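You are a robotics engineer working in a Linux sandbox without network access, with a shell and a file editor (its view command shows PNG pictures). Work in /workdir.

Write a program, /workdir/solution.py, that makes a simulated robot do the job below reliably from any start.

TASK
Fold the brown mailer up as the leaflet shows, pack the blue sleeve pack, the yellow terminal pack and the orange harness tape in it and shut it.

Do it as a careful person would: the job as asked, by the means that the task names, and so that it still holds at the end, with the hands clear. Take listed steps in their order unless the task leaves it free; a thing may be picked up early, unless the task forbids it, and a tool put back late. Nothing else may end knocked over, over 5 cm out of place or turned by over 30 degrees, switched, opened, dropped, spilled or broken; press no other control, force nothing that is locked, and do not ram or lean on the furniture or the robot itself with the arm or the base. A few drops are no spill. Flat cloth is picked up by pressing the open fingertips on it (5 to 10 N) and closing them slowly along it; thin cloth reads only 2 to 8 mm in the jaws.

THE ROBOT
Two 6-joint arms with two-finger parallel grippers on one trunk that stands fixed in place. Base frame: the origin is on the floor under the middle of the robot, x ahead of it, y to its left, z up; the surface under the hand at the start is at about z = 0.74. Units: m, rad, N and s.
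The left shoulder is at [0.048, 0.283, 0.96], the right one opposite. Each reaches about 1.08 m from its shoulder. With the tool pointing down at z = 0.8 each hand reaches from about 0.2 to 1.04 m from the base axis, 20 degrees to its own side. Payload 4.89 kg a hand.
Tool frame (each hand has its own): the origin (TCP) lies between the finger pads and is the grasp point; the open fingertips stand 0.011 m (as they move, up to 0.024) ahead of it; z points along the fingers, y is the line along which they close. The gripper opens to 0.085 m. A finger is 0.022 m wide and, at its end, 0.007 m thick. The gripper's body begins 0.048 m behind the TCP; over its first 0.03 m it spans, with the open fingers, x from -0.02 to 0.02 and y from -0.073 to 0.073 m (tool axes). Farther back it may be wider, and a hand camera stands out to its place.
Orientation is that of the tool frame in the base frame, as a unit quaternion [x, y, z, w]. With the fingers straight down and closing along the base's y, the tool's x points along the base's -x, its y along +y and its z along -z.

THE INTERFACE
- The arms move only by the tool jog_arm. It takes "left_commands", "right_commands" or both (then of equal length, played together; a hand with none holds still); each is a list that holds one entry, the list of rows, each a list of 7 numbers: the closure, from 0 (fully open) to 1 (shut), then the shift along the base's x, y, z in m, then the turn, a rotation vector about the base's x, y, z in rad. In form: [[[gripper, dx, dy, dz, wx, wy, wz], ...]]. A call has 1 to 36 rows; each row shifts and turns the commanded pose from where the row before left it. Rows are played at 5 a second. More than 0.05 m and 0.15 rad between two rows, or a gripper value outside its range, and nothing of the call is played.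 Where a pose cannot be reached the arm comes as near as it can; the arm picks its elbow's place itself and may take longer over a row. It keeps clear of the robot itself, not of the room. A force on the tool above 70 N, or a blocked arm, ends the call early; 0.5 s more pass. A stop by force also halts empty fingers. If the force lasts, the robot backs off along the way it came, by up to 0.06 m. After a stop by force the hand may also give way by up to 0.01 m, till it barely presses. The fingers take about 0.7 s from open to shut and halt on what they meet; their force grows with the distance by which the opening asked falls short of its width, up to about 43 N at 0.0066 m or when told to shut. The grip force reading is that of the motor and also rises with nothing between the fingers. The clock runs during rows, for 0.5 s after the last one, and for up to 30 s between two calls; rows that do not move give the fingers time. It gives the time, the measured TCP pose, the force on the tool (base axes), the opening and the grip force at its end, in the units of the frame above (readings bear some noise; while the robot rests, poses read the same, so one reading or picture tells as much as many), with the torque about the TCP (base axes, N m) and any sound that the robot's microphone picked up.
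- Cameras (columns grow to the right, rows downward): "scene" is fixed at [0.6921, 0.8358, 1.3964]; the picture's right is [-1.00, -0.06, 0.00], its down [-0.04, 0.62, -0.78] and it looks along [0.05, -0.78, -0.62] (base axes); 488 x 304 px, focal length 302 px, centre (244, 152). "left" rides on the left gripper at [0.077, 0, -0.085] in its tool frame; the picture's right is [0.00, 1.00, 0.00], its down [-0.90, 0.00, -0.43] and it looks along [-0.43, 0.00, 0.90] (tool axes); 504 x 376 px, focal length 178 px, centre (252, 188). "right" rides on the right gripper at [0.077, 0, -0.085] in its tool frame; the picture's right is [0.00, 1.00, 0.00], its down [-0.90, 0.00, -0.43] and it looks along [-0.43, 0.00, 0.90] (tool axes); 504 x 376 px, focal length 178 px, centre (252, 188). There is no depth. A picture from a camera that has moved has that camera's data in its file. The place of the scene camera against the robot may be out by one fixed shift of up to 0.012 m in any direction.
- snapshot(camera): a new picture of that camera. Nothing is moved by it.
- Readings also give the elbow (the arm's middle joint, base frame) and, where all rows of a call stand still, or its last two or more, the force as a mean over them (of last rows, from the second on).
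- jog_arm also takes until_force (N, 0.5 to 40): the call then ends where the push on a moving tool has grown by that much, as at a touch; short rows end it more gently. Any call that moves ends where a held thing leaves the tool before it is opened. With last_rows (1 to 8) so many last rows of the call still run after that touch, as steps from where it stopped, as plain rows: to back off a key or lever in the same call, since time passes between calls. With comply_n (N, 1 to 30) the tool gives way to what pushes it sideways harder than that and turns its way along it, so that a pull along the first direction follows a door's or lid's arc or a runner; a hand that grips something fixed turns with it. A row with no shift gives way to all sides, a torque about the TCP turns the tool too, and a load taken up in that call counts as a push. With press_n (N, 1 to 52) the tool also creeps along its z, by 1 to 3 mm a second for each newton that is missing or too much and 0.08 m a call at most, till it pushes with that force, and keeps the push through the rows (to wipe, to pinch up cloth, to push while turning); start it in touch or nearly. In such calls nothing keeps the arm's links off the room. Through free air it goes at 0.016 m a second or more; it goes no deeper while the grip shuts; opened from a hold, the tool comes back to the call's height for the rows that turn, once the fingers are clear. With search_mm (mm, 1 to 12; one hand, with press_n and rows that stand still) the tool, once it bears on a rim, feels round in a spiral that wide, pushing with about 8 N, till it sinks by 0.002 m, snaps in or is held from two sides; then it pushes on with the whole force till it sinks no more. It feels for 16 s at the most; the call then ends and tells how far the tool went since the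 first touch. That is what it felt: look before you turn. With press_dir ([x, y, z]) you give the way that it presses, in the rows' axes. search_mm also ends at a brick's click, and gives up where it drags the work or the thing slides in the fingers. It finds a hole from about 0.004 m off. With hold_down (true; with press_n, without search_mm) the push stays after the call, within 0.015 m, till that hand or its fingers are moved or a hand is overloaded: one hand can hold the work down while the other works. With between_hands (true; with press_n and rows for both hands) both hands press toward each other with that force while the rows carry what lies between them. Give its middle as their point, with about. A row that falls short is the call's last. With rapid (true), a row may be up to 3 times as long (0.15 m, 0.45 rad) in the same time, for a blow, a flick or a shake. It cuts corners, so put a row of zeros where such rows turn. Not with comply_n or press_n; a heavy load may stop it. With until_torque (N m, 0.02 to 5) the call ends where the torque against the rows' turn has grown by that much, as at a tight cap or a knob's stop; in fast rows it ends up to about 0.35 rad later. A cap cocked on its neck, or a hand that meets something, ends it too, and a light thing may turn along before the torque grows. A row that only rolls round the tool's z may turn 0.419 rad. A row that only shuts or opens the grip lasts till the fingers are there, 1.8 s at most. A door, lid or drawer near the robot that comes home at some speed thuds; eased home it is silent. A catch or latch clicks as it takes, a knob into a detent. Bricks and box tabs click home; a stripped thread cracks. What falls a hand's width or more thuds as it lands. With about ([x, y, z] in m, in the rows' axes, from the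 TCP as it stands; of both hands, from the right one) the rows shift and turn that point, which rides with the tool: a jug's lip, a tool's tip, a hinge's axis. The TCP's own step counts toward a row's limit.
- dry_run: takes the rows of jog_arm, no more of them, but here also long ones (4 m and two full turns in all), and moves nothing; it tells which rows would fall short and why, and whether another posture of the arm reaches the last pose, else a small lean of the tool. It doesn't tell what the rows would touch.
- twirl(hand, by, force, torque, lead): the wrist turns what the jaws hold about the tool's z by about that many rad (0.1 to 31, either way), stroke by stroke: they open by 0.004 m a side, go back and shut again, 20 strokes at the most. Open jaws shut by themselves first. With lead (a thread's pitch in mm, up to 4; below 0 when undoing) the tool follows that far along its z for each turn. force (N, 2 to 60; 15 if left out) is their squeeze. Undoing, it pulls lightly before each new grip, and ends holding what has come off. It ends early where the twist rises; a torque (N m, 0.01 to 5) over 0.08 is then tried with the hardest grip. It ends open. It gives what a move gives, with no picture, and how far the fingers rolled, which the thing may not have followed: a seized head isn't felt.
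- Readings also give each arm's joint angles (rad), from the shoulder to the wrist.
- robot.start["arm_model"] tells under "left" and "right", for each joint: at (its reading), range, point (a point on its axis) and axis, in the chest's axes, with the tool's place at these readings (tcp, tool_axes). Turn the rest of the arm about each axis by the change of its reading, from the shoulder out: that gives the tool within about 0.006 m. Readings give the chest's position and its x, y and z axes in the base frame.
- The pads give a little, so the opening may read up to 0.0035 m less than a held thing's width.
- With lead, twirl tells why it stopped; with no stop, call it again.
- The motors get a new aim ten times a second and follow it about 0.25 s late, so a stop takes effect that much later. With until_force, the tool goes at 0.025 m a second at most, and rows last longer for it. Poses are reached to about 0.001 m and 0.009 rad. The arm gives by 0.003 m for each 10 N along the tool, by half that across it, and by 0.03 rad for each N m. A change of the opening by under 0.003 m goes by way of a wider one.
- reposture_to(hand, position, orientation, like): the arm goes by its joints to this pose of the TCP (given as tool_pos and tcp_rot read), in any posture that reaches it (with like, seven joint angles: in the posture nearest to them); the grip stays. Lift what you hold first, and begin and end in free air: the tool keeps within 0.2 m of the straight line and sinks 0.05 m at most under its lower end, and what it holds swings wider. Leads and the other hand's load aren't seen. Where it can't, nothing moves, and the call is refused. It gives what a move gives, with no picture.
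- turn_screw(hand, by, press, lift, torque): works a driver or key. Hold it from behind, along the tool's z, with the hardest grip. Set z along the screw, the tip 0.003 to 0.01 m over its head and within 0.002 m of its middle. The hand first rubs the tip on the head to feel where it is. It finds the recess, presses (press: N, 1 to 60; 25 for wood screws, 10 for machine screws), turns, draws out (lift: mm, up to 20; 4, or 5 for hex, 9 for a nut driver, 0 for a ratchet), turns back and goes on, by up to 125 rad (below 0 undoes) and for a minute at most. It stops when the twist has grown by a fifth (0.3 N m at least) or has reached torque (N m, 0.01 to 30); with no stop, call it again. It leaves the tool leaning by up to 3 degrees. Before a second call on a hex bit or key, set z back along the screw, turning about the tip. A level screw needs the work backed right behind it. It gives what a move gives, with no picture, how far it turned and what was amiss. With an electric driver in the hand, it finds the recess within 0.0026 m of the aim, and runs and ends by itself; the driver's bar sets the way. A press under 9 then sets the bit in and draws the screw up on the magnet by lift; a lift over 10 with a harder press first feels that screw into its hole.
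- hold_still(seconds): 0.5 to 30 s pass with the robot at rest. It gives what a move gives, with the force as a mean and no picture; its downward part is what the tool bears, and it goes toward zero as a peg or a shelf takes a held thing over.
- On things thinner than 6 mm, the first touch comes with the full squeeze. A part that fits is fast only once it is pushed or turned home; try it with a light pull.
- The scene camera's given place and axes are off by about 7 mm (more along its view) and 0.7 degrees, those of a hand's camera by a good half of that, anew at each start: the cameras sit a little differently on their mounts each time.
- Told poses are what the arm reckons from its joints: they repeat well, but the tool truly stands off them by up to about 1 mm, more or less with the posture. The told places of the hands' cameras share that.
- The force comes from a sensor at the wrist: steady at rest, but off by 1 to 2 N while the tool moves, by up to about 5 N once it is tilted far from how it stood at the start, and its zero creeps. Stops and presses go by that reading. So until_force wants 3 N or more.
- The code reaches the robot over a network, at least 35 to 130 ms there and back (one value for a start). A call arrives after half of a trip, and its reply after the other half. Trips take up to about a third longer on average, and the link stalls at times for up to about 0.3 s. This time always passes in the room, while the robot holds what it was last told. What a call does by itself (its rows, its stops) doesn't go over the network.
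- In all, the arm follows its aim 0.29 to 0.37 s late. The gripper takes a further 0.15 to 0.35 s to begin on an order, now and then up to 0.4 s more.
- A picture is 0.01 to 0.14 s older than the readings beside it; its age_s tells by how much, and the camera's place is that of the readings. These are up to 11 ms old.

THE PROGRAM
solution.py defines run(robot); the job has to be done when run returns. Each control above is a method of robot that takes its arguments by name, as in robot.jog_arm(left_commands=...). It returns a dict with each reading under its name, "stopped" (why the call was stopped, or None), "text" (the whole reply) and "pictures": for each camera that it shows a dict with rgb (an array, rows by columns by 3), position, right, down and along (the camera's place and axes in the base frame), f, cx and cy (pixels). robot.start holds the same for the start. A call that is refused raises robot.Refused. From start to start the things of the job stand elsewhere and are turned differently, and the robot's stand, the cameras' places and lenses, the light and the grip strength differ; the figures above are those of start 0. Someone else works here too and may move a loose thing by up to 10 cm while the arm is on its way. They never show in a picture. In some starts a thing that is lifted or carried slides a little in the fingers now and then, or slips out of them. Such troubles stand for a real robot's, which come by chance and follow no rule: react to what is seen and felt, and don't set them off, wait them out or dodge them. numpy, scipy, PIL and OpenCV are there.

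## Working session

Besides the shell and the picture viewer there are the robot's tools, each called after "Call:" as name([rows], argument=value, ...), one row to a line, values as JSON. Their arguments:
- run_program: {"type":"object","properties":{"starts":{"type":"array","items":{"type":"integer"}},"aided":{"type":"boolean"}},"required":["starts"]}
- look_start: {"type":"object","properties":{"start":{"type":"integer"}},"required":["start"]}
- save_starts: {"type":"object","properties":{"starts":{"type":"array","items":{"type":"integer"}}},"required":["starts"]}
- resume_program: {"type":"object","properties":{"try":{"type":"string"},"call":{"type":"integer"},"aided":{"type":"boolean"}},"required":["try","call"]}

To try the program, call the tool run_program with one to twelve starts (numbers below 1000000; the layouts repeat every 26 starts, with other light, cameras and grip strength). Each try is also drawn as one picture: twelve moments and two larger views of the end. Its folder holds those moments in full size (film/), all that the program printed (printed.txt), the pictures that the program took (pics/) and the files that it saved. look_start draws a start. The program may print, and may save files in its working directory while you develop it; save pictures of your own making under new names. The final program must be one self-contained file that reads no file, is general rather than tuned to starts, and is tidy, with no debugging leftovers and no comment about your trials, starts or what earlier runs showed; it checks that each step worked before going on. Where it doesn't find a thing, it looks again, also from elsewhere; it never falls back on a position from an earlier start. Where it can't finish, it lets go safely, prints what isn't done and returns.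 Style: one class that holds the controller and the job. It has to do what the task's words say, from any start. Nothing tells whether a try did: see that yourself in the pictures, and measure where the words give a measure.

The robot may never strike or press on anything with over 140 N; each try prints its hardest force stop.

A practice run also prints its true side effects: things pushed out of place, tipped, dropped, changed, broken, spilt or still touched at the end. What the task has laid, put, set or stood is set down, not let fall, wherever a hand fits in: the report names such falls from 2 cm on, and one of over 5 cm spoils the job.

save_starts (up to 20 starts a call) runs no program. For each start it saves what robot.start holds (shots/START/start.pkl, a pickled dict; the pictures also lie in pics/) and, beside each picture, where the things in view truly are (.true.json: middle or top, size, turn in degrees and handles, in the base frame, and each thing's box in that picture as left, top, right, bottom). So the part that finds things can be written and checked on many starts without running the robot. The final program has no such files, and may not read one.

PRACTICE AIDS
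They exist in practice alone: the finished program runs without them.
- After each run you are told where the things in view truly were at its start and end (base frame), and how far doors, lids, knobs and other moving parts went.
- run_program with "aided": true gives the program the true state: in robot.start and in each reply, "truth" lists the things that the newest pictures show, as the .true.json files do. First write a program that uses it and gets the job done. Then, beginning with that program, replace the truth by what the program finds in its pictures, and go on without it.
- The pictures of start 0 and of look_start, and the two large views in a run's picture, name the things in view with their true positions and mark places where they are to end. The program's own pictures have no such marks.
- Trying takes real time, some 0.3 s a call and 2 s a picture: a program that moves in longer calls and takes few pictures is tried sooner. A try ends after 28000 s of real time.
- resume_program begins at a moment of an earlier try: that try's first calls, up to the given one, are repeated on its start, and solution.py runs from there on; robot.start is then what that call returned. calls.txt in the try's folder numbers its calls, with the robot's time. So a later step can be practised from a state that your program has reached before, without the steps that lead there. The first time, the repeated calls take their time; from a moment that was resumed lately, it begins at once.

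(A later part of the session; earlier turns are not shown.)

Call:
run_program(starts=[100,101,102,103,104,105,106,107,108,109,110,111])

```text
start 100: the program ran to its end; ended at 707 s after 311 calls; force stops 0; side effects: none; picture: runs/040_start100/film.png
truly, at the start (base frame, m): brown mailer middle [0.741, -0.048, 0.741], turned -110.0 degrees; blue sleeve pack middle [0.738, 0.306, 0.748], turned 146.0 degrees; brown mailer inside top [0.744, -0.049, 0.743], turned -110.0 degrees; yellow terminal pack middle [0.701, -0.337, 0.748], turned 172.0 degrees; orange harness tape middle [0.882, -0.363, 0.748], turned 42.0 degrees; brown mailer left front ear middle [0.7, 0.088, 0.741], turned to -0.0 degrees (shut 90.0, open 0.0); brown mailer right inner wall middle [0.669, -0.241, 0.741], turned to -0.0 degrees (shut 90.0, open 0.0); brown mailer left inner wall middle [0.812, 0.145, 0.741], turned to -0.0 degrees (shut 90.0, open 0.0); brown mailer left wall top middle [0.799, 0.11, 0.741], turned to -0.0 degrees (shut 90.0, open 0.0); brown mailer right wall top middle [0.682, -0.205, 0.741], turned to -0.0 degrees (shut 90.0, open 0.0); brown mailer left outer wall middle [0.786, 0.073, 0.741], turned to -0.0 degrees (shut 90.0, open 0.0); brown mailer right front ear middle [0.621, -0.124, 0.741], turned to -0.0 degrees (shut 90.0, open 0.0); brown mailer right outer wall middle [0.696, -0.169, 0.741], turned to -0.0 degrees (shut 90.0, open 0.0); brown mailer front wall middle [0.659, -0.018, 0.741], turned to 0.0 degrees (shut 90.0, open 0.0); brown mailer left back ear middle [0.86, 0.028, 0.741], turned to 0.0 degrees (shut 90.0, open 0.0); brown mailer right back ear middle [0.782, -0.183, 0.741], turned to 0.0 degrees (shut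 90.0, open 0.0)
truly, at the end (base frame, m): brown mailer left wall top middle [0.686, 0.093, 0.813], turned to 88.1 degrees (shut 90.0, open 0.0); brown mailer right wall top middle [0.687, -0.088, 0.812], turned to 91.9 degrees (shut 90.0, open 0.0); brown mailer left outer wall middle [0.686, 0.096, 0.777], turned to 89.6 degrees (shut 90.0, open 0.0); brown mailer right outer wall middle [0.687, -0.091, 0.777], turned to 89.6 degrees (shut 90.0, open 0.0); brown mailer left inner wall middle [0.686, 0.089, 0.778], turned to 91.4 degrees (shut 90.0, open 0.0); brown mailer right inner wall middle [0.687, -0.084, 0.778], turned to 87.6 degrees (shut 90.0, open 0.0); brown mailer right lid wing middle [0.689, -0.079, 0.784], turned to 91.1 degrees (shut 90.0, open 0.0); brown mailer lid middle [0.687, 0.002, 0.81], turned to 91.4 degrees (shut 90.0, open 0.0); brown mailer front wall middle [0.634, 0.002, 0.777], turned to 88.3 degrees (shut 90.0, open 0.0); brown mailer tuck flap middle [0.638, 0.002, 0.776], turned to 88.2 degrees (shut 90.0, open 0.0); brown mailer back wall middle [0.738, 0.003, 0.777], turned to 91.1 degrees (shut 90.0, open 0.0)
truly, parts that move: brown mailer left front ear turns from 90 (shut) to 0 (open) degrees: -0 at the start, -22.8 to 171.5 on the way, 89.4 at the end; brown mailer right inner wall turns from 90 (shut) to 0 (open) degrees: -0 at the start, -0 to 110.5 on the way, 87.6 at the end; brown mailer left inner wall turns from 90 (shut) to 0 (open) degrees: -0 at the start, -0.1 to 111.4 on the way, 91.4 at the end; brown mailer left wall top turns from 90 (shut) to 0 (open) degrees: -0 at the start, -0.1 to 95 on the way, 88.1 at the end; brown mailer right wall top turns from 90 (shut) to 0 (open) degrees: -0 at the start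, -0 to 98.3 on the way, 91.9 at the end; brown mailer left outer wall turns from 90 (shut) to 0 (open) degrees: -0 at the start, -0 to 90.4 on the way, 89.6 at the end; brown mailer right front ear turns from 90 (shut) to 0 (open) degrees: -0 at the start, -22.8 to 172 on the way, 89.5 at the end; brown mailer right outer wall turns from 90 (shut) to 0 (open) degrees: -0 at the start, -0.1 to 90.4 on the way, 89.6 at the end
The mailer is folded, packed and shut.

start 101: the program ran to its end; ended at 682 s after 287 calls; force stops 0; side effects: none; picture: runs/040_start101/film.png
truly, at the start (base frame, m): brown mailer middle [0.729, 0.012, 0.741], turned -79.0 degrees; blue sleeve pack middle [0.847, 0.343, 0.748], turned 155.0 degrees; brown mailer inside top [0.733, 0.012, 0.743], turned -79.0 degrees; yellow terminal pack middle [0.785, -0.329, 0.748], turned 106.0 degrees; orange harness tape middle [0.894, -0.223, 0.748], turned 169.0 degrees; brown mailer right inner wall middle [0.767, -0.191, 0.741], turned to -0.0 degrees (shut 90.0, open 0.0); brown mailer right wall top middle [0.76, -0.153, 0.741], turned to -0.0 degrees (shut 90.0, open 0.0); brown mailer right outer wall middle [0.753, -0.115, 0.741], turned to -0.0 degrees (shut 90.0, open 0.0); brown mailer right front ear middle [0.666, -0.115, 0.741], turned to -0.0 degrees (shut 90.0, open 0.0); brown mailer left inner wall middle [0.692, 0.214, 0.741], turned to -0.0 degrees (shut 90.0, open 0.0); brown mailer left wall top middle [0.699, 0.177, 0.741], turned to -0.0 degrees (shut 90.0, open 0.0); brown mailer right back ear middle [0.834, -0.084, 0.741], turned to 0.0 degrees (shut 90.0, open 0.0); brown mailer left front ear middle [0.625, 0.107, 0.741], turned to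 -0.0 degrees (shut 90.0, open 0.0); brown mailer left outer wall middle [0.706, 0.138, 0.741], turned to -0.0 degrees (shut 90.0, open 0.0); brown mailer left back ear middle [0.793, 0.138, 0.741], turned to 0.0 degrees (shut 90.0, open 0.0); brown mailer right lid wing middle [0.918, -0.063, 0.741], turned to 0.0 degrees (shut 90.0, open 0.0)
truly, at the end (base frame, m): brown mailer middle [0.661, 0.002, 0.741], turned -90.0 degrees; brown mailer left wall top middle [0.662, 0.093, 0.812], turned to 91.1 degrees (shut 90.0, open 0.0); brown mailer right wall top middle [0.661, -0.088, 0.813], turned to 87.8 degrees (shut 90.0, open 0.0); brown mailer left outer wall middle [0.662, 0.096, 0.777], turned to 89.6 degrees (shut 90.0, open 0.0); brown mailer right outer wall middle [0.661, -0.091, 0.777], turned to 89.6 degrees (shut 90.0, open 0.0); brown mailer left inner wall middle [0.662, 0.089, 0.778], turned to 88.3 degrees (shut 90.0, open 0.0); brown mailer right inner wall middle [0.661, -0.084, 0.778], turned to 91.6 degrees (shut 90.0, open 0.0); brown mailer right lid wing middle [0.664, -0.079, 0.784], turned to 91.4 degrees (shut 90.0, open 0.0); brown mailer lid middle [0.662, 0.002, 0.81], turned to 91.4 degrees (shut 90.0, open 0.0); brown mailer front wall middle [0.609, 0.002, 0.777], turned to 89.0 degrees (shut 90.0, open 0.0)
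truly, parts that move: brown mailer right inner wall turns from 90 (shut) to 0 (open) degrees: -0 at the start, -0 to 109.8 on the way, 91.6 at the end; brown mailer right wall top turns from 90 (shut) to 0 (open) degrees: -0 at the start, -0 to 97.6 on the way, 87.8 at the end; brown mailer right outer wall turns from 90 (shut) to 0 (open) degrees: -0 at the start, -0.1 to 90.4 on the way, 89.6 at the end; brown mailer right front ear turns from 90 (shut) to 0 (open) degrees: -0 at the start, -20.8 to 171.9 on the way, 89.5 at the end; brown mailer left inner wall turns from 90 (shut) to 0 (open) degrees: -0 at the start, -0 to 111 on the way, 88.3 at the end; brown mailer left wall top turns from 90 (shut) to 0 (open) degrees: -0 at the start, -0 to 97.6 on the way, 91.1 at the end; brown mailer right back ear turns from 90 (shut) to 0 (open) degrees: 0 at the start, -23.2 to 162 on the way, 89.5 at the end; brown mailer left front ear turns from 90 (shut) to 0 (open) degrees: -0 at the start, -20.8 to 172 on the way, 89.5 at the end
The mailer is folded, packed and shut.

start 102: the program ran to its end; ended at 746 s after 311 calls; force stops 0; side effects: none; picture: runs/040_start102/film.png
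truly, at the start (base frame, m): brown mailer middle [0.729, 0.033, 0.741], turned -71.0 degrees; blue sleeve pack middle [0.873, 0.346, 0.748], turned -65.0 degrees; brown mailer inside top [0.733, 0.034, 0.743], turned -71.0 degrees; yellow terminal pack middle [0.896, -0.296, 0.748], turned 107.0 degrees; orange harness tape middle [0.709, -0.341, 0.748], turned -122.0 degrees; brown mailer left inner wall middle [0.661, 0.227, 0.741], turned to -0.0 degrees (shut 90.0, open 0.0); brown mailer left wall top middle [0.674, 0.191, 0.741], turned to -0.0 degrees (shut 90.0, open 0.0); brown mailer left outer wall middle [0.686, 0.154, 0.741], turned to -0.0 degrees (shut 90.0, open 0.0); brown mailer left back ear middle [0.773, 0.167, 0.741], turned to 0.0 degrees (shut 90.0, open 0.0); brown mailer left front ear middle [0.611, 0.111, 0.741], turned to -0.0 degrees (shut 90.0, open 0.0); brown mailer left lid wing middle [0.855, 0.191, 0.741], turned to 0.0 degrees (shut 90.0, open 0.0); brown mailer right front ear middle [0.685, -0.102, 0.741], turned to -0.0 degrees (shut 90.0, open 0.0); brown mailer right inner wall middle [0.797, -0.162, 0.741], turned to -0.0 degrees (shut 90.0, open 0.0); brown mailer right wall top middle [0.784, -0.126, 0.741], turned to -0.0 degrees (shut 90.0, open 0.0); brown mailer back wall middle [0.811, 0.061, 0.741], turned to -0.0 degrees (shut 90.0, open 0.0); brown mailer right outer wall middle [0.771, -0.089, 0.741], turned to -0.0 degrees (shut 90.0, open 0.0)
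truly, at the end (base frame, m): brown mailer left wall top middle [0.668, 0.093, 0.813], turned to 86.2 degrees (shut 90.0, open 0.0); brown mailer right wall top middle [0.666, -0.087, 0.812], turned to 91.5 degrees (shut 90.0, open 0.0); brown mailer left outer wall middle [0.668, 0.096, 0.777], turned to 89.6 degrees (shut 90.0, open 0.0); brown mailer right outer wall middle [0.666, -0.091, 0.777], turned to 89.6 degrees (shut 90.0, open 0.0); brown mailer right inner wall middle [0.666, -0.084, 0.778], turned to 87.9 degrees (shut 90.0, open 0.0); brown mailer right lid wing middle [0.668, -0.08, 0.784], turned to 89.2 degrees (shut 90.0, open 0.0); brown mailer lid middle [0.667, 0.003, 0.81], turned to 91.5 degrees (shut 90.0, open 0.0); brown mailer front wall middle [0.615, 0.003, 0.777], turned to 89.3 degrees (shut 90.0, open 0.0); brown mailer back wall middle [0.718, 0.002, 0.777], turned to 91.1 degrees (shut 90.0, open 0.0)
truly, parts that move: brown mailer left inner wall turns from 90 (shut) to 0 (open) degrees: -0 at the start, -0 to 110.2 on the way, 93.2 at the end; brown mailer left wall top turns from 90 (shut) to 0 (open) degrees: -0 at the start, -0 to 94.9 on the way, 86.2 at the end; brown mailer left outer wall turns from 90 (shut) to 0 (open) degrees: -0 at the start, -0 to 90.4 on the way, 89.6 at the end; brown mailer left back ear turns from 90 (shut) to 0 (open) degrees: 0 at the start, -22.4 to 162.1 on the way, 89.5 at the end; brown mailer left front ear turns from 90 (shut) to 0 (open) degrees: -0 at the start, -22.4 to 171.5 on the way, 89.5 at the end; brown mailer left lid wing turns from 90 (shut) to 0 (open) degrees: 0 at the start, 0 to 162.2 on the way, 89.2 at the end; brown mailer right front ear turns from 90 (shut) to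 0 (open) degrees: -0 at the start, -22.4 to 172 on the way, 89.7 at the end; brown mailer right inner wall turns from 90 (shut) to 0 (open) degrees: -0 at the start, -35.7 to 110 on the way, 87.9 at the end
The mailer is folded, packed and shut.

start 103: the program ran to its end; ended at 683 s after 297 calls; force stops 0; side effects: none; picture: runs/040_start103/film.png
truly, at the start (base frame, m): brown mailer middle [0.727, -0.073, 0.741], turned -80.0 degrees; blue sleeve pack middle [0.916, 0.247, 0.748], turned 158.0 degrees; brown mailer inside top [0.731, -0.073, 0.743], turned -80.0 degrees; yellow terminal pack middle [0.919, -0.292, 0.748], turned 113.0 degrees; orange harness tape middle [0.706, -0.461, 0.748], turned -86.0 degrees; brown mailer right front ear middle [0.663, -0.199, 0.741], turned to -0.0 degrees (shut 90.0, open 0.0); brown mailer right inner wall middle [0.764, -0.276, 0.741], turned to -0.0 degrees (shut 90.0, open 0.0); brown mailer right wall top middle [0.757, -0.238, 0.741], turned to -0.0 degrees (shut 90.0, open 0.0); brown mailer left front ear middle [0.623, 0.023, 0.741], turned to -0.0 degrees (shut 90.0, open 0.0); brown mailer right outer wall middle [0.75, -0.2, 0.741], turned to -0.0 degrees (shut 90.0, open 0.0); brown mailer left wall top middle [0.697, 0.092, 0.741], turned to -0.0 degrees (shut 90.0, open 0.0); brown mailer left inner wall middle [0.691, 0.129, 0.741], turned to -0.0 degrees (shut 90.0, open 0.0); brown mailer left outer wall middle [0.704, 0.054, 0.741], turned to -0.0 degrees (shut 90.0, open 0.0); brown mailer front wall middle [0.642, -0.089, 0.741], turned to -0.0 degrees (shut 90.0, open 0.0); brown mailer right back ear middle [0.831, -0.169, 0.741], turned to 0.0 degrees (shut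 90.0, open 0.0); brown mailer left back ear middle [0.791, 0.053, 0.741], turned to 0.0 degrees (shut 90.0, open 0.0)
truly, at the end (base frame, m): brown mailer right wall top middle [0.688, -0.089, 0.812], turned to 93.1 degrees (shut 90.0, open 0.0); brown mailer left wall top middle [0.688, 0.091, 0.813], turned to 89.9 degrees (shut 90.0, open 0.0); brown mailer right front ear middle [0.658, -0.089, 0.776], turned to 89.5 degrees (shut 90.0, open 0.0); brown mailer right outer wall middle [0.688, -0.092, 0.777], turned to 89.6 degrees (shut 90.0, open 0.0); brown mailer left outer wall middle [0.688, 0.095, 0.777], turned to 89.6 degrees (shut 90.0, open 0.0); brown mailer right inner wall middle [0.688, -0.085, 0.778], turned to 86.4 degrees (shut 90.0, open 0.0); brown mailer right lid wing middle [0.69, -0.08, 0.784], turned to 91.7 degrees (shut 90.0, open 0.0); brown mailer lid middle [0.688, 0.001, 0.81], turned to 91.5 degrees (shut 90.0, open 0.0); brown mailer front wall middle [0.635, 0.001, 0.777], turned to 88.1 degrees (shut 90.0, open 0.0); brown mailer back wall middle [0.739, 0.001, 0.777], turned to 91.1 degrees (shut 90.0, open 0.0)
truly, parts that move: brown mailer right front ear turns from 90 (shut) to 0 (open) degrees: -0 at the start, -21.1 to 172 on the way, 89.5 at the end; brown mailer right inner wall turns from 90 (shut) to 0 (open) degrees: -0 at the start, -0 to 109.8 on the way, 86.4 at the end; brown mailer right wall top turns from 90 (shut) to 0 (open) degrees: -0 at the start, -0 to 98.4 on the way, 93.1 at the end; brown mailer left front ear turns from 90 (shut) to 0 (open) degrees: -0 at the start, -21.1 to 172 on the way, 89.4 at the end; brown mailer right outer wall turns from 90 (shut) to 0 (open) degrees: -0 at the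 start, -0.2 to 90.4 on the way, 89.6 at the end; brown mailer left wall top turns from 90 (shut) to 0 (open) degrees: -0 at the start, -0.1 to 94.8 on the way, 89.9 at the end; brown mailer left inner wall turns from 90 (shut) to 0 (open) degrees: -0 at the start, -0 to 109.7 on the way, 89.5 at the end; brown mailer left outer wall turns from 90 (shut) to 0 (open) degrees: -0 at the start, -0 to 90.4 on the way, 89.6 at the end
The mailer is folded, packed and shut.

start 104: the program ran to its end; ended at 708 s after 300 calls; force stops 0; side effects: none; picture: runs/040_start104/film.png
truly, at the start (base frame, m): brown mailer middle [0.727, 0.023, 0.741], turned -64.0 degrees; blue sleeve pack middle [0.754, 0.434, 0.748], turned 41.0 degrees; brown mailer inside top [0.73, 0.025, 0.743], turned -64.0 degrees; yellow terminal pack middle [0.924, -0.123, 0.748], turned 168.0 degrees; orange harness tape middle [0.732, -0.353, 0.748], turned 7.0 degrees; brown mailer left inner wall middle [0.638, 0.208, 0.741], turned to -0.0 degrees (shut 90.0, open 0.0); brown mailer left wall top middle [0.654, 0.174, 0.741], turned to -0.0 degrees (shut 90.0, open 0.0); brown mailer left front ear middle [0.601, 0.088, 0.741], turned to -0.0 degrees (shut 90.0, open 0.0); brown mailer left outer wall middle [0.671, 0.139, 0.741], turned to -0.0 degrees (shut 90.0, open 0.0); brown mailer right inner wall middle [0.816, -0.163, 0.741], turned to -0.0 degrees (shut 90.0, open 0.0); brown mailer right front ear middle [0.698, -0.116, 0.741], turned to -0.0 degrees (shut 90.0, open 0.0); brown mailer right wall top middle [0.799, -0.129, 0.741], turned to -0.0 degrees (shut 90.0, open 0.0); brown mailer right outer wall middle [0.782, -0.093, 0.741], turned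 to -0.0 degrees (shut 90.0, open 0.0); brown mailer left back ear middle [0.755, 0.161, 0.741], turned to 0.0 degrees (shut 90.0, open 0.0); brown mailer front wall middle [0.649, -0.015, 0.741], turned to 0.0 degrees (shut 90.0, open 0.0); brown mailer right back ear middle [0.853, -0.042, 0.741], turned to 0.0 degrees (shut 90.0, open 0.0)
truly, at the end (base frame, m): brown mailer middle [0.664, 0.0, 0.741], turned -89.0 degrees; brown mailer left wall top middle [0.663, 0.09, 0.813], turned to 88.9 degrees (shut 90.0, open 0.0); brown mailer right wall top middle [0.664, -0.09, 0.812], turned to 93.1 degrees (shut 90.0, open 0.0); brown mailer left outer wall middle [0.663, 0.093, 0.777], turned to 89.6 degrees (shut 90.0, open 0.0); brown mailer right outer wall middle [0.665, -0.094, 0.777], turned to 89.6 degrees (shut 90.0, open 0.0); brown mailer left lid wing middle [0.665, 0.082, 0.784], turned to 89.2 degrees (shut 90.0, open 0.0); brown mailer right inner wall middle [0.664, -0.087, 0.778], turned to 86.3 degrees (shut 90.0, open 0.0); brown mailer right lid wing middle [0.667, -0.082, 0.784], turned to 89.2 degrees (shut 90.0, open 0.0); brown mailer lid middle [0.664, 0.0, 0.81], turned to 91.4 degrees (shut 90.0, open 0.0); brown mailer front wall middle [0.611, -0.001, 0.777], turned to 88.9 degrees (shut 90.0, open 0.0); brown mailer back wall middle [0.714, 0.0, 0.777], turned to 91.1 degrees (shut 90.0, open 0.0)
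truly, parts that move: brown mailer left inner wall turns from 90 (shut) to 0 (open) degrees: -0 at the start, -0 to 109.5 on the way, 90.5 at the end; brown mailer left wall top turns from 90 (shut) to 0 (open) degrees: -0 at the start, -0.1 to 96.8 on the way, 88.9 at the end; brown mailer left front ear turns from 90 (shut) to 0 (open) degrees: -0 at the start, -22.3 to 172 on the way, 89.5 at the end; brown mailer left outer wall turns from 90 (shut) to 0 (open) degrees: -0 at the start, -0 to 90.4 on the way, 89.6 at the end; brown mailer right inner wall turns from 90 (shut) to 0 (open) degrees: -0 at the start, -0 to 109.6 on the way, 86.3 at the end; brown mailer right front ear turns from 90 (shut) to 0 (open) degrees: -0 at the start, -22.3 to 171.3 on the way, 89.5 at the end; brown mailer right wall top turns from 90 (shut) to 0 (open) degrees: -0 at the start, -0 to 98.4 on the way, 93.1 at the end; brown mailer right outer wall turns from 90 (shut) to 0 (open) degrees: -0 at the start, -0.2 to 90.4 on the way, 89.6 at the end
The mailer is folded, packed and shut.

start 105: the program ran to its end; ended at 697 s after 293 calls; force stops 0; side effects: none; picture: runs/040_start105/film.png
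truly, at the start (base frame, m): brown mailer middle [0.764, -0.126, 0.741], turned -106.0 degrees; blue sleeve pack middle [1.012, 0.083, 0.748], turned 118.0 degrees; brown mailer inside top [0.768, -0.127, 0.743], turned -106.0 degrees; yellow terminal pack middle [1.005, -0.354, 0.748], turned 11.0 degrees; orange harness tape middle [0.713, -0.513, 0.748], turned -16.0 degrees; brown mailer left front ear middle [0.714, 0.007, 0.741], turned to -0.0 degrees (shut 90.0, open 0.0); brown mailer left wall top middle [0.811, 0.035, 0.741], turned to -0.0 degrees (shut 90.0, open 0.0); brown mailer left outer wall middle [0.8, -0.002, 0.741], turned to -0.0 degrees (shut 90.0, open 0.0); brown mailer front wall middle [0.681, -0.101, 0.741], turned to 0.0 degrees (shut 90.0, open 0.0); brown mailer left inner wall middle [0.822, 0.072, 0.741], turned to -0.0 degrees (shut 90.0, open 0.0); brown mailer right inner wall middle [0.706, -0.323, 0.741], turned to -0.0 degrees (shut 90.0, open 0.0); brown mailer right wall top middle [0.717, -0.287, 0.741], turned to -0.0 degrees (shut 90.0, open 0.0); brown mailer right outer wall middle [0.728, -0.249, 0.741], turned to -0.0 degrees (shut 90.0, open 0.0); brown mailer left back ear middle [0.878, -0.042, 0.741], turned to 0.0 degrees (shut 90.0, open 0.0); brown mailer right front ear middle [0.65, -0.21, 0.741], turned to -0.0 degrees (shut 90.0, open 0.0); brown mailer right back ear middle [0.814, -0.258, 0.741], turned to 0.0 degrees (shut 90.0, open 0.0)
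truly, at the end (base frame, m): brown mailer left wall top middle [0.685, 0.092, 0.813], turned to 86.3 degrees (shut 90.0, open 0.0); brown mailer right wall top middle [0.684, -0.089, 0.812], turned to 90.4 degrees (shut 90.0, open 0.0); brown mailer left outer wall middle [0.685, 0.095, 0.777], turned to 89.6 degrees (shut 90.0, open 0.0); brown mailer right outer wall middle [0.684, -0.092, 0.777], turned to 89.6 degrees (shut 90.0, open 0.0); brown mailer right inner wall middle [0.684, -0.085, 0.778], turned to 89.0 degrees (shut 90.0, open 0.0); brown mailer right lid wing middle [0.686, -0.081, 0.784], turned to 89.2 degrees (shut 90.0, open 0.0); brown mailer lid middle [0.685, 0.001, 0.81], turned to 91.4 degrees (shut 90.0, open 0.0); brown mailer front wall middle [0.632, 0.002, 0.777], turned to 88.7 degrees (shut 90.0, open 0.0); brown mailer back wall middle [0.735, 0.001, 0.777], turned to 91.1 degrees (shut 90.0, open 0.0)
truly, parts that move: brown mailer left front ear turns from 90 (shut) to 0 (open) degrees: -0 at the start, -22.4 to 172 on the way, 89.4 at the end; brown mailer left wall top turns from 90 (shut) to 0 (open) degrees: -0 at the start, -0.1 to 91.1 on the way, 86.3 at the end; brown mailer left outer wall turns from 90 (shut) to 0 (open) degrees: -0 at the start, -0 to 90.4 on the way, 89.6 at the end; brown mailer front wall turns from 90 (shut) to 0 (open) degrees: 0 at the start, -1.2 to 144.7 on the way, 88.7 at the end; brown mailer left inner wall turns from 90 (shut) to 0 (open) degrees: -0 at the start, -0 to 110.1 on the way, 93.1 at the end; brown mailer right inner wall turns from 90 (shut) to 0 (open) degrees: -0 at the start, -0 to 109.2 on the way, 89 at the end; brown mailer right wall top turns from 90 (shut) to 0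 (open) degrees: -0 at the start, -0 to 97.8 on the way, 90.4 at the end; brown mailer right outer wall turns from 90 (shut) to 0 (open) degrees: -0 at the start, -0.2 to 90.4 on the way, 89.6 at the end
The mailer is folded, packed and shut.

start 106: the program ran to its end; ended at 689 s after 287 calls; force stops 0; side effects: none; picture: runs/040_start106/film.png
truly, at the start (base frame, m): brown mailer middle [0.731, -0.041, 0.741], turned -104.0 degrees; blue sleeve pack middle [0.862, 0.288, 0.748], turned -65.0 degrees; brown mailer inside top [0.735, -0.042, 0.743], turned -104.0 degrees; yellow terminal pack middle [0.623, -0.354, 0.748], turned -109.0 degrees; orange harness tape middle [0.677, -0.493, 0.748], turned 104.0 degrees; brown mailer right inner wall middle [0.681, -0.241, 0.741], turned to -0.0 degrees (shut 90.0, open 0.0); brown mailer right wall top middle [0.69, -0.204, 0.741], turned to -0.0 degrees (shut 90.0, open 0.0); brown mailer left front ear middle [0.676, 0.089, 0.741], turned to -0.0 degrees (shut 90.0, open 0.0); brown mailer right outer wall middle [0.7, -0.166, 0.741], turned to -0.0 degrees (shut 90.0, open 0.0); brown mailer right front ear middle [0.621, -0.129, 0.741], turned to -0.0 degrees (shut 90.0, open 0.0); brown mailer left wall top middle [0.773, 0.121, 0.741], turned to -0.0 degrees (shut 90.0, open 0.0); brown mailer left inner wall middle [0.782, 0.158, 0.741], turned to -0.0 degrees (shut 90.0, open 0.0); brown mailer left outer wall middle [0.763, 0.084, 0.741], turned to -0.0 degrees (shut 90.0, open 0.0); brown mailer front wall middle [0.647, -0.02, 0.741], turned to 0.0 degrees (shut 90.0, open 0.0); brown mailer right back ear middle [0.786, -0.172, 0.741], turned to 0.0 degrees (shut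 90.0, open 0.0); brown mailer left back ear middle [0.842, 0.047, 0.741], turned to 0.0 degrees (shut 90.0, open 0.0)
truly, at the end (base frame, m): brown mailer left wall top middle [0.664, 0.091, 0.813], turned to 89.0 degrees (shut 90.0, open 0.0); brown mailer right wall top middle [0.665, -0.09, 0.813], turned to 89.7 degrees (shut 90.0, open 0.0); brown mailer left outer wall middle [0.664, 0.094, 0.777], turned to 89.6 degrees (shut 90.0, open 0.0); brown mailer right outer wall middle [0.665, -0.093, 0.777], turned to 89.6 degrees (shut 90.0, open 0.0); brown mailer right inner wall middle [0.665, -0.086, 0.778], turned to 89.7 degrees (shut 90.0, open 0.0); brown mailer right lid wing middle [0.667, -0.082, 0.784], turned to 89.2 degrees (shut 90.0, open 0.0); brown mailer lid middle [0.665, 0.001, 0.81], turned to 91.5 degrees (shut 90.0, open 0.0); brown mailer front wall middle [0.612, 0.0, 0.777], turned to 89.1 degrees (shut 90.0, open 0.0); brown mailer back wall middle [0.715, 0.001, 0.777], turned to 91.1 degrees (shut 90.0, open 0.0)
truly, parts that move: brown mailer right inner wall turns from 90 (shut) to 0 (open) degrees: -0 at the start, -0 to 109.7 on the way, 89.7 at the end; brown mailer right wall top turns from 90 (shut) to 0 (open) degrees: -0 at the start, -0 to 98.8 on the way, 89.7 at the end; brown mailer left front ear turns from 90 (shut) to 0 (open) degrees: -0 at the start, -20.7 to 172 on the way, 89.5 at the end; brown mailer right outer wall turns from 90 (shut) to 0 (open) degrees: -0 at the start, -0.1 to 90.4 on the way, 89.6 at the end; brown mailer right front ear turns from 90 (shut) to 0 (open) degrees: -0 at the start, -20.7 to 172 on the way, 89.5 at the end; brown mailer left wall top turns from 90 (shut) to 0 (open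) degrees: -0 at the start, -0 to 97.7 on the way, 89 at the end; brown mailer left inner wall turns from 90 (shut) to 0 (open) degrees: -0 at the start, -0 to 110.3 on the way, 90.4 at the end; brown mailer left outer wall turns from 90 (shut) to 0 (open) degrees: -0 at the start, -0 to 90.4 on the way, 89.6 at the end
The mailer is folded, packed and shut.

start 107: the program ran to its end; ended at 789 s after 361 calls; force stops 0; side effects: none; picture: runs/040_start107/film.png
truly, at the start (base frame, m): brown mailer middle [0.724, 0.038, 0.741], turned -112.0 degrees; blue sleeve pack middle [0.675, 0.374, 0.748], turned -159.0 degrees; brown mailer inside top [0.727, 0.037, 0.743], turned -112.0 degrees; yellow terminal pack middle [0.652, -0.265, 0.748], turned -108.0 degrees; orange harness tape middle [0.833, -0.218, 0.748], turned -38.0 degrees; brown mailer right inner wall middle [0.645, -0.152, 0.741], turned to -0.0 degrees (shut 90.0, open 0.0); brown mailer right wall top middle [0.66, -0.117, 0.741], turned to -0.0 degrees (shut 90.0, open 0.0); brown mailer right outer wall middle [0.675, -0.081, 0.741], turned to -0.0 degrees (shut 90.0, open 0.0); brown mailer right front ear middle [0.602, -0.034, 0.741], turned to -0.0 degrees (shut 90.0, open 0.0); brown mailer left inner wall middle [0.802, 0.228, 0.741], turned to -0.0 degrees (shut 90.0, open 0.0); brown mailer right back ear middle [0.76, -0.099, 0.741], turned to 0.0 degrees (shut 90.0, open 0.0); brown mailer left front ear middle [0.687, 0.175, 0.741], turned to -0.0 degrees (shut 90.0, open 0.0); brown mailer left wall top middle [0.787, 0.193, 0.741], turned to -0.0 degrees (shut 90.0, open 0.0); brown mailer left outer wall middle [0.772, 0.157, 0.741], turned to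 -0.0 degrees (shut 90.0, open 0.0); brown mailer right lid wing middle [0.841, -0.127, 0.741], turned to 0.0 degrees (shut 90.0, open 0.0); brown mailer front wall middle [0.643, 0.071, 0.741], turned to 0.0 degrees (shut 90.0, open 0.0)
truly, at the end (base frame, m): brown mailer left wall top middle [0.662, 0.091, 0.813], turned to 87.3 degrees (shut 90.0, open 0.0); brown mailer right wall top middle [0.663, -0.09, 0.812], turned to 92.3 degrees (shut 90.0, open 0.0); brown mailer left outer wall middle [0.662, 0.094, 0.777], turned to 89.6 degrees (shut 90.0, open 0.0); brown mailer right outer wall middle [0.663, -0.093, 0.777], turned to 89.6 degrees (shut 90.0, open 0.0); brown mailer right inner wall middle [0.663, -0.086, 0.778], turned to 87.1 degrees (shut 90.0, open 0.0); brown mailer right lid wing middle [0.665, -0.082, 0.784], turned to 89.2 degrees (shut 90.0, open 0.0); brown mailer lid middle [0.663, 0.0, 0.81], turned to 91.5 degrees (shut 90.0, open 0.0); brown mailer front wall middle [0.611, 0.0, 0.777], turned to 89.3 degrees (shut 90.0, open 0.0); brown mailer back wall middle [0.714, 0.001, 0.777], turned to 91.1 degrees (shut 90.0, open 0.0)
truly, parts that move: brown mailer right inner wall turns from 90 (shut) to 0 (open) degrees: -0 at the start, -0 to 108.2 on the way, 87.1 at the end; brown mailer right wall top turns from 90 (shut) to 0 (open) degrees: -0 at the start, -0 to 98.5 on the way, 92.3 at the end; brown mailer right outer wall turns from 90 (shut) to 0 (open) degrees: -0 at the start, -0.3 to 90.4 on the way, 89.6 at the end; brown mailer right front ear turns from 90 (shut) to 0 (open) degrees: -0 at the start, -22.8 to 172 on the way, 89.5 at the end; brown mailer left inner wall turns from 90 (shut) to 0 (open) degrees: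 -0 at the start, -0 to 109.8 on the way, 92.1 at the end; brown mailer right back ear turns from 90 (shut) to 0 (open) degrees: 0 at the start, -20.4 to 162.9 on the way, 89.5 at the end; brown mailer left front ear turns from 90 (shut) to 0 (open) degrees: -0 at the start, -22.8 to 171.9 on the way, 89.5 at the end; brown mailer left wall top turns from 90 (shut) to 0 (open) degrees: -0 at the start, -0 to 95.8 on the way, 87.3 at the end
The mailer is folded, packed and shut.

start 108: the program ran to its end; ended at 678 s after 286 calls; force stops 0; side effects: none; picture: runs/040_start108/film.png
truly, at the start (base frame, m): brown mailer middle [0.788, -0.049, 0.741], turned -53.0 degrees; blue sleeve pack middle [0.876, 0.299, 0.748], turned -41.0 degrees; brown mailer inside top [0.791, -0.046, 0.743], turned -53.0 degrees; yellow terminal pack middle [0.927, -0.375, 0.748], turned -172.0 degrees; orange harness tape middle [0.777, -0.291, 0.748], turned 98.0 degrees; brown mailer left inner wall middle [0.665, 0.116, 0.741], turned to -0.0 degrees (shut 90.0, open 0.0); brown mailer left wall top middle [0.688, 0.086, 0.741], turned to -0.0 degrees (shut 90.0, open 0.0); brown mailer left outer wall middle [0.711, 0.055, 0.741], turned to -0.0 degrees (shut 90.0, open 0.0); brown mailer left back ear middle [0.789, 0.093, 0.741], turned to 0.0 degrees (shut 90.0, open 0.0); brown mailer left front ear middle [0.652, -0.009, 0.741], turned to -0.0 degrees (shut 90.0, open 0.0); brown mailer left lid wing middle [0.861, 0.14, 0.741], turned to 0.0 degrees (shut 90.0, open 0.0); brown mailer right front ear middle [0.786, -0.19, 0.741], turned to -0.0 degrees (shut 90.0, open 0.0); brown mailer front wall middle [0.718, -0.101, 0.741], turned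 to 0.0 degrees (shut 90.0, open 0.0); brown mailer back wall middle [0.858, 0.003, 0.741], turned to -0.0 degrees (shut 90.0, open 0.0); brown mailer lid middle [0.926, 0.054, 0.741], turned to -0.0 degrees (shut 90.0, open 0.0); brown mailer right outer wall middle [0.865, -0.152, 0.741], turned to -0.0 degrees (shut 90.0, open 0.0)
truly, at the end (base frame, m): brown mailer left wall top middle [0.687, 0.091, 0.813], turned to 87.2 degrees (shut 90.0, open 0.0); brown mailer right wall top middle [0.686, -0.09, 0.812], turned to 93.0 degrees (shut 90.0, open 0.0); brown mailer left outer wall middle [0.687, 0.094, 0.777], turned to 89.6 degrees (shut 90.0, open 0.0); brown mailer right outer wall middle [0.686, -0.093, 0.777], turned to 89.6 degrees (shut 90.0, open 0.0); brown mailer left inner wall middle [0.687, 0.087, 0.778], turned to 92.2 degrees (shut 90.0, open 0.0); brown mailer right inner wall middle [0.686, -0.086, 0.778], turned to 86.4 degrees (shut 90.0, open 0.0); brown mailer right lid wing middle [0.688, -0.082, 0.784], turned to 89.2 degrees (shut 90.0, open 0.0); brown mailer lid middle [0.687, 0.001, 0.81], turned to 91.4 degrees (shut 90.0, open 0.0); brown mailer front wall middle [0.634, 0.001, 0.777], turned to 88.4 degrees (shut 90.0, open 0.0); brown mailer tuck flap middle [0.637, 0.001, 0.776], turned to 88.2 degrees (shut 90.0, open 0.0); brown mailer back wall middle [0.737, 0.001, 0.777], turned to 91.1 degrees (shut 90.0, open 0.0)
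truly, parts that move: brown mailer left inner wall turns from 90 (shut) to 0 (open) degrees: -0 at the start, -0 to 110.1 on the way, 92.2 at the end; brown mailer left wall top turns from 90 (shut) to 0 (open) degrees: -0 at the start, -0 to 95.4 on the way, 87.2 at the end; brown mailer left outer wall turns from 90 (shut) to 0 (open) degrees: -0 at the start, -0 to 90.4 on the way, 89.6 at the end; brown mailer left back ear turns from 90 (shut) to 0 (open) degrees: 0 at the start, -22 to 161.7 on the way, 89.5 at the end; brown mailer left front ear turns from 90 (shut) to 0 (open) degrees: -0 at the start, -22.2 to 172 on the way, 89.4 at the end; brown mailer left lid wing turns from 90 (shut) to 0 (open) degrees: 0 at the start, 0 to 163.9 on the way, 90.3 at the end; brown mailer right front ear turns from 90 (shut) to 0 (open) degrees: -0 at the start, -22.2 to 171 on the way, 89.5 at the end; brown mailer front wall turns from 90 (shut) to 0 (open) degrees: 0 at the start, -0.9 to 144.8 on the way, 88.4 at the end
The mailer is folded, packed and shut.

start 109: the program ran to its end; ended at 722 s after 301 calls; force stops 0; side effects: none; picture: runs/040_start109/film.png
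truly, at the start (base frame, m): brown mailer middle [0.741, -0.001, 0.741], turned -54.0 degrees; blue sleeve pack middle [0.762, 0.284, 0.748], turned -112.0 degrees; brown mailer inside top [0.744, 0.001, 0.743], turned -54.0 degrees; yellow terminal pack middle [0.68, -0.233, 0.748], turned -70.0 degrees; orange harness tape middle [0.66, -0.376, 0.748], turned -72.0 degrees; brown mailer right front ear middle [0.737, -0.143, 0.741], turned to -0.0 degrees (shut 90.0, open 0.0); brown mailer right inner wall middle [0.861, -0.169, 0.741], turned to -0.0 degrees (shut 90.0, open 0.0); brown mailer right wall top middle [0.839, -0.138, 0.741], turned to -0.0 degrees (shut 90.0, open 0.0); brown mailer left inner wall middle [0.621, 0.166, 0.741], turned to -0.0 degrees (shut 90.0, open 0.0); brown mailer left wall top middle [0.643, 0.135, 0.741], turned to -0.0 degrees (shut 90.0, open 0.0); brown mailer right outer wall middle [0.816, -0.106, 0.741], turned to -0.0 degrees (shut 90.0, open 0.0); brown mailer left outer wall middle [0.666, 0.103, 0.741], turned to -0.0 degrees (shut 90.0, open 0.0); brown mailer left back ear middle [0.745, 0.14, 0.741], turned to 0.0 degrees (shut 90.0, open 0.0); brown mailer left front ear middle [0.606, 0.04, 0.741], turned to -0.0 degrees (shut 90.0, open 0.0); brown mailer front wall middle [0.671, -0.052, 0.741], turned to 0.0 degrees (shut 90.0, open 0.0); brown mailer left lid wing middle [0.818, 0.186, 0.741], turned to 0.0 degrees (shut 90.0, open 0.0)
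truly, at the end (base frame, m): brown mailer left wall top middle [0.662, 0.092, 0.812], turned to 91.2 degrees (shut 90.0, open 0.0); brown mailer right wall top middle [0.662, -0.089, 0.812], turned to 92.1 degrees (shut 90.0, open 0.0); brown mailer left outer wall middle [0.662, 0.095, 0.777], turned to 89.6 degrees (shut 90.0, open 0.0); brown mailer right outer wall middle [0.662, -0.092, 0.777], turned to 89.6 degrees (shut 90.0, open 0.0); brown mailer right front ear middle [0.632, -0.088, 0.776], turned to 89.4 degrees (shut 90.0, open 0.0); brown mailer left lid wing middle [0.664, 0.084, 0.784], turned to 89.2 degrees (shut 90.0, open 0.0); brown mailer right inner wall middle [0.662, -0.085, 0.778], turned to 87.3 degrees (shut 90.0, open 0.0); brown mailer right lid wing middle [0.665, -0.08, 0.784], turned to 90.5 degrees (shut 90.0, open 0.0); brown mailer lid middle [0.663, 0.002, 0.81], turned to 91.4 degrees (shut 90.0, open 0.0); brown mailer tuck flap middle [0.613, 0.002, 0.776], turned to 88.2 degrees (shut 90.0, open 0.0); brown mailer front wall middle [0.609, 0.002, 0.777], turned to 87.6 degrees (shut 90.0, open 0.0); brown mailer back wall middle [0.713, 0.002, 0.777], turned to 91.1 degrees (shut 90.0, open 0.0)
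truly, parts that move: brown mailer right front ear turns from 90 (shut) to 0 (open) degrees: -0 at the start, -17.9 to 172 on the way, 89.4 at the end; brown mailer right inner wall turns from 90 (shut) to 0 (open) degrees: -0 at the start, -0 to 110.2 on the way, 87.3 at the end; brown mailer right wall top turns from 90 (shut) to 0 (open) degrees: -0 at the start, -0 to 98.5 on the way, 92.1 at the end; brown mailer left inner wall turns from 90 (shut) to 0 (open) degrees: -0 at the start, -0 to 109.5 on the way, 88.2 at the end; brown mailer left wall top turns from 90 (shut) to 0 (open) degrees: -0 at the start, -0 to 95.8 on the way, 91.2 at the end; brown mailer right outer wall turns from 90 (shut) to 0 (open) degrees: -0 at the start, -0.8 to 90.4 on the way, 89.6 at the end; brown mailer left outer wall turns from 90 (shut) to 0 (open) degrees: -0 at the start, -0 to 90.4 on the way, 89.6 at the end; brown mailer left back ear turns from 90 (shut) to 0 (open) degrees: 0 at the start, -22 to 163.4 on the way, 89.5 at the end
The mailer is folded, packed and shut.

start 110: the program ran to its end; ended at 710 s after 309 calls; force stops 0; side effects: none; picture: runs/040_start110/film.png
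truly, at the start (base frame, m): brown mailer middle [0.738, -0.083, 0.741], turned -84.0 degrees; blue sleeve pack middle [0.763, 0.316, 0.748], turned -154.0 degrees; brown mailer inside top [0.742, -0.082, 0.743], turned -84.0 degrees; yellow terminal pack middle [0.846, -0.463, 0.748], turned 12.0 degrees; orange harness tape middle [0.714, -0.407, 0.748], turned -173.0 degrees; brown mailer right inner wall middle [0.758, -0.287, 0.741], turned to -0.0 degrees (shut 90.0, open 0.0); brown mailer right wall top middle [0.755, -0.25, 0.741], turned to -0.0 degrees (shut 90.0, open 0.0); brown mailer right front ear middle [0.664, -0.203, 0.741], turned to -0.0 degrees (shut 90.0, open 0.0); brown mailer left front ear middle [0.641, 0.021, 0.741], turned to -0.0 degrees (shut 90.0, open 0.0); brown mailer right outer wall middle [0.751, -0.211, 0.741], turned to -0.0 degrees (shut 90.0, open 0.0); brown mailer left wall top middle [0.721, 0.084, 0.741], turned to -0.0 degrees (shut 90.0, open 0.0); brown mailer left inner wall middle [0.717, 0.122, 0.741], turned to -0.0 degrees (shut 90.0, open 0.0); brown mailer left outer wall middle [0.725, 0.046, 0.741], turned to -0.0 degrees (shut 90.0, open 0.0); brown mailer front wall middle [0.651, -0.091, 0.741], turned to 0.0 degrees (shut 90.0, open 0.0); brown mailer right back ear middle [0.834, -0.186, 0.741], turned to 0.0 degrees (shut 90.0, open 0.0); brown mailer left back ear middle [0.811, 0.038, 0.741], turned to 0.0 degrees (shut 90.0, open 0.0)
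truly, at the end (base frame, m): brown mailer left wall top middle [0.69, 0.092, 0.813], turned to 88.7 degrees (shut 90.0, open 0.0); brown mailer right wall top middle [0.687, -0.089, 0.812], turned to 91.6 degrees (shut 90.0, open 0.0); brown mailer left outer wall middle [0.69, 0.095, 0.777], turned to 89.6 degrees (shut 90.0, open 0.0); brown mailer right outer wall middle [0.687, -0.092, 0.777], turned to 89.6 degrees (shut 90.0, open 0.0); brown mailer right inner wall middle [0.687, -0.085, 0.778], turned to 87.8 degrees (shut 90.0, open 0.0); brown mailer right lid wing middle [0.69, -0.081, 0.784], turned to 89.2 degrees (shut 90.0, open 0.0); brown mailer lid middle [0.689, 0.001, 0.81], turned to 91.5 degrees (shut 90.0, open 0.0); brown mailer front wall middle [0.637, 0.002, 0.777], turned to 89.2 degrees (shut 90.0, open 0.0); brown mailer back wall middle [0.739, 0.001, 0.777], turned to 91.1 degrees (shut 90.0, open 0.0)
truly, parts that move: brown mailer right inner wall turns from 90 (shut) to 0 (open) degrees: -0 at the start, -0 to 100.5 on the way, 87.8 at the end; brown mailer right wall top turns from 90 (shut) to 0 (open) degrees: -0 at the start, -0 to 98.4 on the way, 91.6 at the end; brown mailer right front ear turns from 90 (shut) to 0 (open) degrees: -0 at the start, -23.1 to 171.6 on the way, 89.5 at the end; brown mailer left front ear turns from 90 (shut) to 0 (open) degrees: -0 at the start, -23.1 to 172 on the way, 89.5 at the end; brown mailer right outer wall turns from 90 (shut) to 0 (open) degrees: -0 at the start, -0.2 to 90.4 on the way, 89.6 at the end; brown mailer left wall top turns from 90 (shut) to 0 (open) degrees: -0 at the start, -0 to 96.8 on the way, 88.7 at the end; brown mailer left inner wall turns from 90 (shut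) to 0 (open) degrees: -0 at the start, -0 to 107.6 on the way, 90.7 at the end; brown mailer left outer wall turns from 90 (shut) to 0 (open) degrees: -0 at the start, -0 to 90.4 on the way, 89.6 at the end
The mailer is folded, packed and shut.

start 111: the program ran to its end; ended at 700 s after 287 calls; force stops 0; side effects: none; picture: runs/040_start111/film.png
truly, at the start (base frame, m): brown mailer middle [0.745, 0.041, 0.741], turned -125.0 degrees; blue sleeve pack middle [0.658, 0.361, 0.748], turned 86.0 degrees; brown mailer inside top [0.748, 0.038, 0.743], turned -125.0 degrees; yellow terminal pack middle [0.83, -0.337, 0.748], turned 24.0 degrees; orange harness tape middle [0.84, -0.234, 0.748], turned 50.0 degrees; brown mailer left front ear middle [0.739, 0.182, 0.741], turned to -0.0 degrees (shut 90.0, open 0.0); brown mailer right lid wing middle [0.823, -0.146, 0.741], turned to 0.0 degrees (shut 90.0, open 0.0); brown mailer right inner wall middle [0.627, -0.128, 0.741], turned to -0.0 degrees (shut 90.0, open 0.0); brown mailer right back ear middle [0.75, -0.101, 0.741], turned to 0.0 degrees (shut 90.0, open 0.0); brown mailer front wall middle [0.674, 0.09, 0.741], turned to 0.0 degrees (shut 90.0, open 0.0); brown mailer right wall top middle [0.649, -0.097, 0.741], turned to -0.0 degrees (shut 90.0, open 0.0); brown mailer left wall top middle [0.841, 0.178, 0.741], turned to -0.0 degrees (shut 90.0, open 0.0); brown mailer left outer wall middle [0.819, 0.146, 0.741], turned to -0.0 degrees (shut 90.0, open 0.0); brown mailer left inner wall middle [0.863, 0.209, 0.741], turned to -0.0 degrees (shut 90.0, open 0.0); brown mailer right outer wall middle [0.671, -0.065, 0.741], turned to -0.0 degrees (shut 90.0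, open 0.0); brown mailer lid middle [0.886, -0.058, 0.741], turned to -0.0 degrees (shut 90.0, open 0.0)
truly, at the end (base frame, m): brown mailer left wall top middle [0.663, 0.09, 0.813], turned to 90.2 degrees (shut 90.0, open 0.0); brown mailer right wall top middle [0.665, -0.09, 0.812], turned to 92.1 degrees (shut 90.0, open 0.0); brown mailer right outer wall middle [0.665, -0.094, 0.777], turned to 89.6 degrees (shut 90.0, open 0.0); brown mailer left outer wall middle [0.663, 0.093, 0.777], turned to 89.6 degrees (shut 90.0, open 0.0); brown mailer right lid wing middle [0.667, -0.083, 0.784], turned to 89.2 degrees (shut 90.0, open 0.0); brown mailer lid middle [0.664, 0.0, 0.81], turned to 91.4 degrees (shut 90.0, open 0.0); brown mailer front wall middle [0.612, -0.001, 0.777], turned to 89.0 degrees (shut 90.0, open 0.0); brown mailer back wall middle [0.715, 0.0, 0.777], turned to 91.1 degrees (shut 90.0, open 0.0)
truly, parts that move: brown mailer left front ear turns from 90 (shut) to 0 (open) degrees: -0 at the start, -22.7 to 172 on the way, 89.5 at the end; brown mailer right lid wing turns from 90 (shut) to 0 (open) degrees: 0 at the start, -0.8 to 164.5 on the way, 89.2 at the end; brown mailer right inner wall turns from 90 (shut) to 0 (open) degrees: -0 at the start, -0 to 109.2 on the way, 87.4 at the end; brown mailer right back ear turns from 90 (shut) to 0 (open) degrees: 0 at the start, -23.9 to 162.9 on the way, 89.5 at the end; brown mailer front wall turns from 90 (shut) to 0 (open) degrees: 0 at the start, -1.4 to 145 on the way, 89 at the end; brown mailer right wall top turns from 90 (shut) to 0 (open) degrees: -0 at the start, -0 to 98.8 on the way, 92.1 at the end; brown mailer left wall top turns from 90 (shut) to 0 (open)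 degrees: -0 at the start, -0 to 97.7 on the way, 90.2 at the end; brown mailer left outer wall turns from 90 (shut) to 0 (open) degrees: -0 at the start, -0 to 90.4 on the way, 89.6 at the end
The mailer is folded, packed and shut.
```

```bash
cd /workdir && cp solution.py final_v1.py && cat > verify.py <<'E'
import sys,glob,cv2,numpy as np,json
rows=[]
for d in sorted(glob.glob('runs/%s_start*'%sys.argv[1])):
    P=sorted(glob.glob(d+'/pics/*.png')); t=[]
    for f,c in ((P[-4],(110,290,152,352)),(P[-1],(100,280,152,352))):
        im=cv2.imread(f); j=json.load(open(f[:-3]+'json')); 
        A=np.array([j[k] for k in ('right','down','along')]); v=A@(np.array([.675,0,.79])-j['position']); u,w=int(252+178*v[0]/v[2]),int(188+178*v[1]/v[2])
        im=cv2.copyMakeBorder(im,200,200,200,200,0); t.append(im[w+100:w+300,u+100:u+300])
    r=np.hstack(t).copy(); cv2.putText(r,d.split('start')[1],(3,15),0,.5,(0,0,255),2); rows.append(r)
while len(rows)%3: rows.append(0*rows[0])
cv2.imwrite('v/a.png',np.vstack([np.hstack(rows[i:i+3]) for i in range(0,len(rows),3)]))
E
python3 verify.py 040; cat runs/040_start102/calls.txt | awk '{print $1,$2,$4}' | sed -n '140,215p' | tr '\n' ';'
```

```text
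140 355.1 snapshot;141 360.1 jog_arm;142 362.4 jog_arm;143 365.7 jog_arm;144 368.5 jog_arm;145 369.7 hold_still;146 374.3 jog_arm;147 378.3 jog_arm;148 382.6 jog_arm;149 384.6 jog_arm;150 386.6 jog_arm;151 388.6 jog_arm;152 391.0 jog_arm;153 394.6 jog_arm;154 396.0 jog_arm;155 397.2 hold_still;156 399.8 jog_arm;157 404.0 jog_arm;158 407.2 jog_arm;159 410.2 jog_arm;160 411.5 hold_still;161 411.6 snapshot;162 413.6 jog_arm;163 415.1 jog_arm;164 417.3 jog_arm;165 418.7 jog_arm;166 421.6 jog_arm;167 424.9 jog_arm;168 426.1 hold_still;169 426.2 snapshot;170 430.5 jog_arm;171 434.9 jog_arm;172 436.5 jog_arm;173 439.4 jog_arm;174 441.2 jog_arm;175 442.4 hold_still;176 444.2 jog_arm;177 445.2 jog_arm;178 448.4 jog_arm;179 449.6 hold_still;180 449.8 snapshot;181 454.0 jog_arm;182 456.0 jog_arm;183 457.2 hold_still;184 457.4 snapshot;185 458.8 jog_arm;186 460.3 jog_arm;187 462.5 jog_arm;188 463.9 jog_arm;189 465.9 jog_arm;190 469.2 jog_arm;191 470.4 hold_still;192 470.6 snapshot;193 474.8 jog_arm;194 477.9 jog_arm;195 478.9 jog_arm;196 480.1 hold_still;197 483.3 jog_arm;198 484.6 hold_still;199 484.7 snapshot;200 488.9 jog_arm;201 491.1 jog_arm;202 492.4 hold_still;203 492.5 snapshot;204 492.6 snapshot;205 495.8 jog_arm;206 497.1 hold_still;207 497.2 snapshot;208 498.6 jog_arm;209 500.1 jog_arm;210 502.3 jog_arm;211 503.7 jog_arm;212 505.5 jog_arm;213 508.7 jog_arm;214 509.9 hold_still;215 510.0 snapshot;
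```

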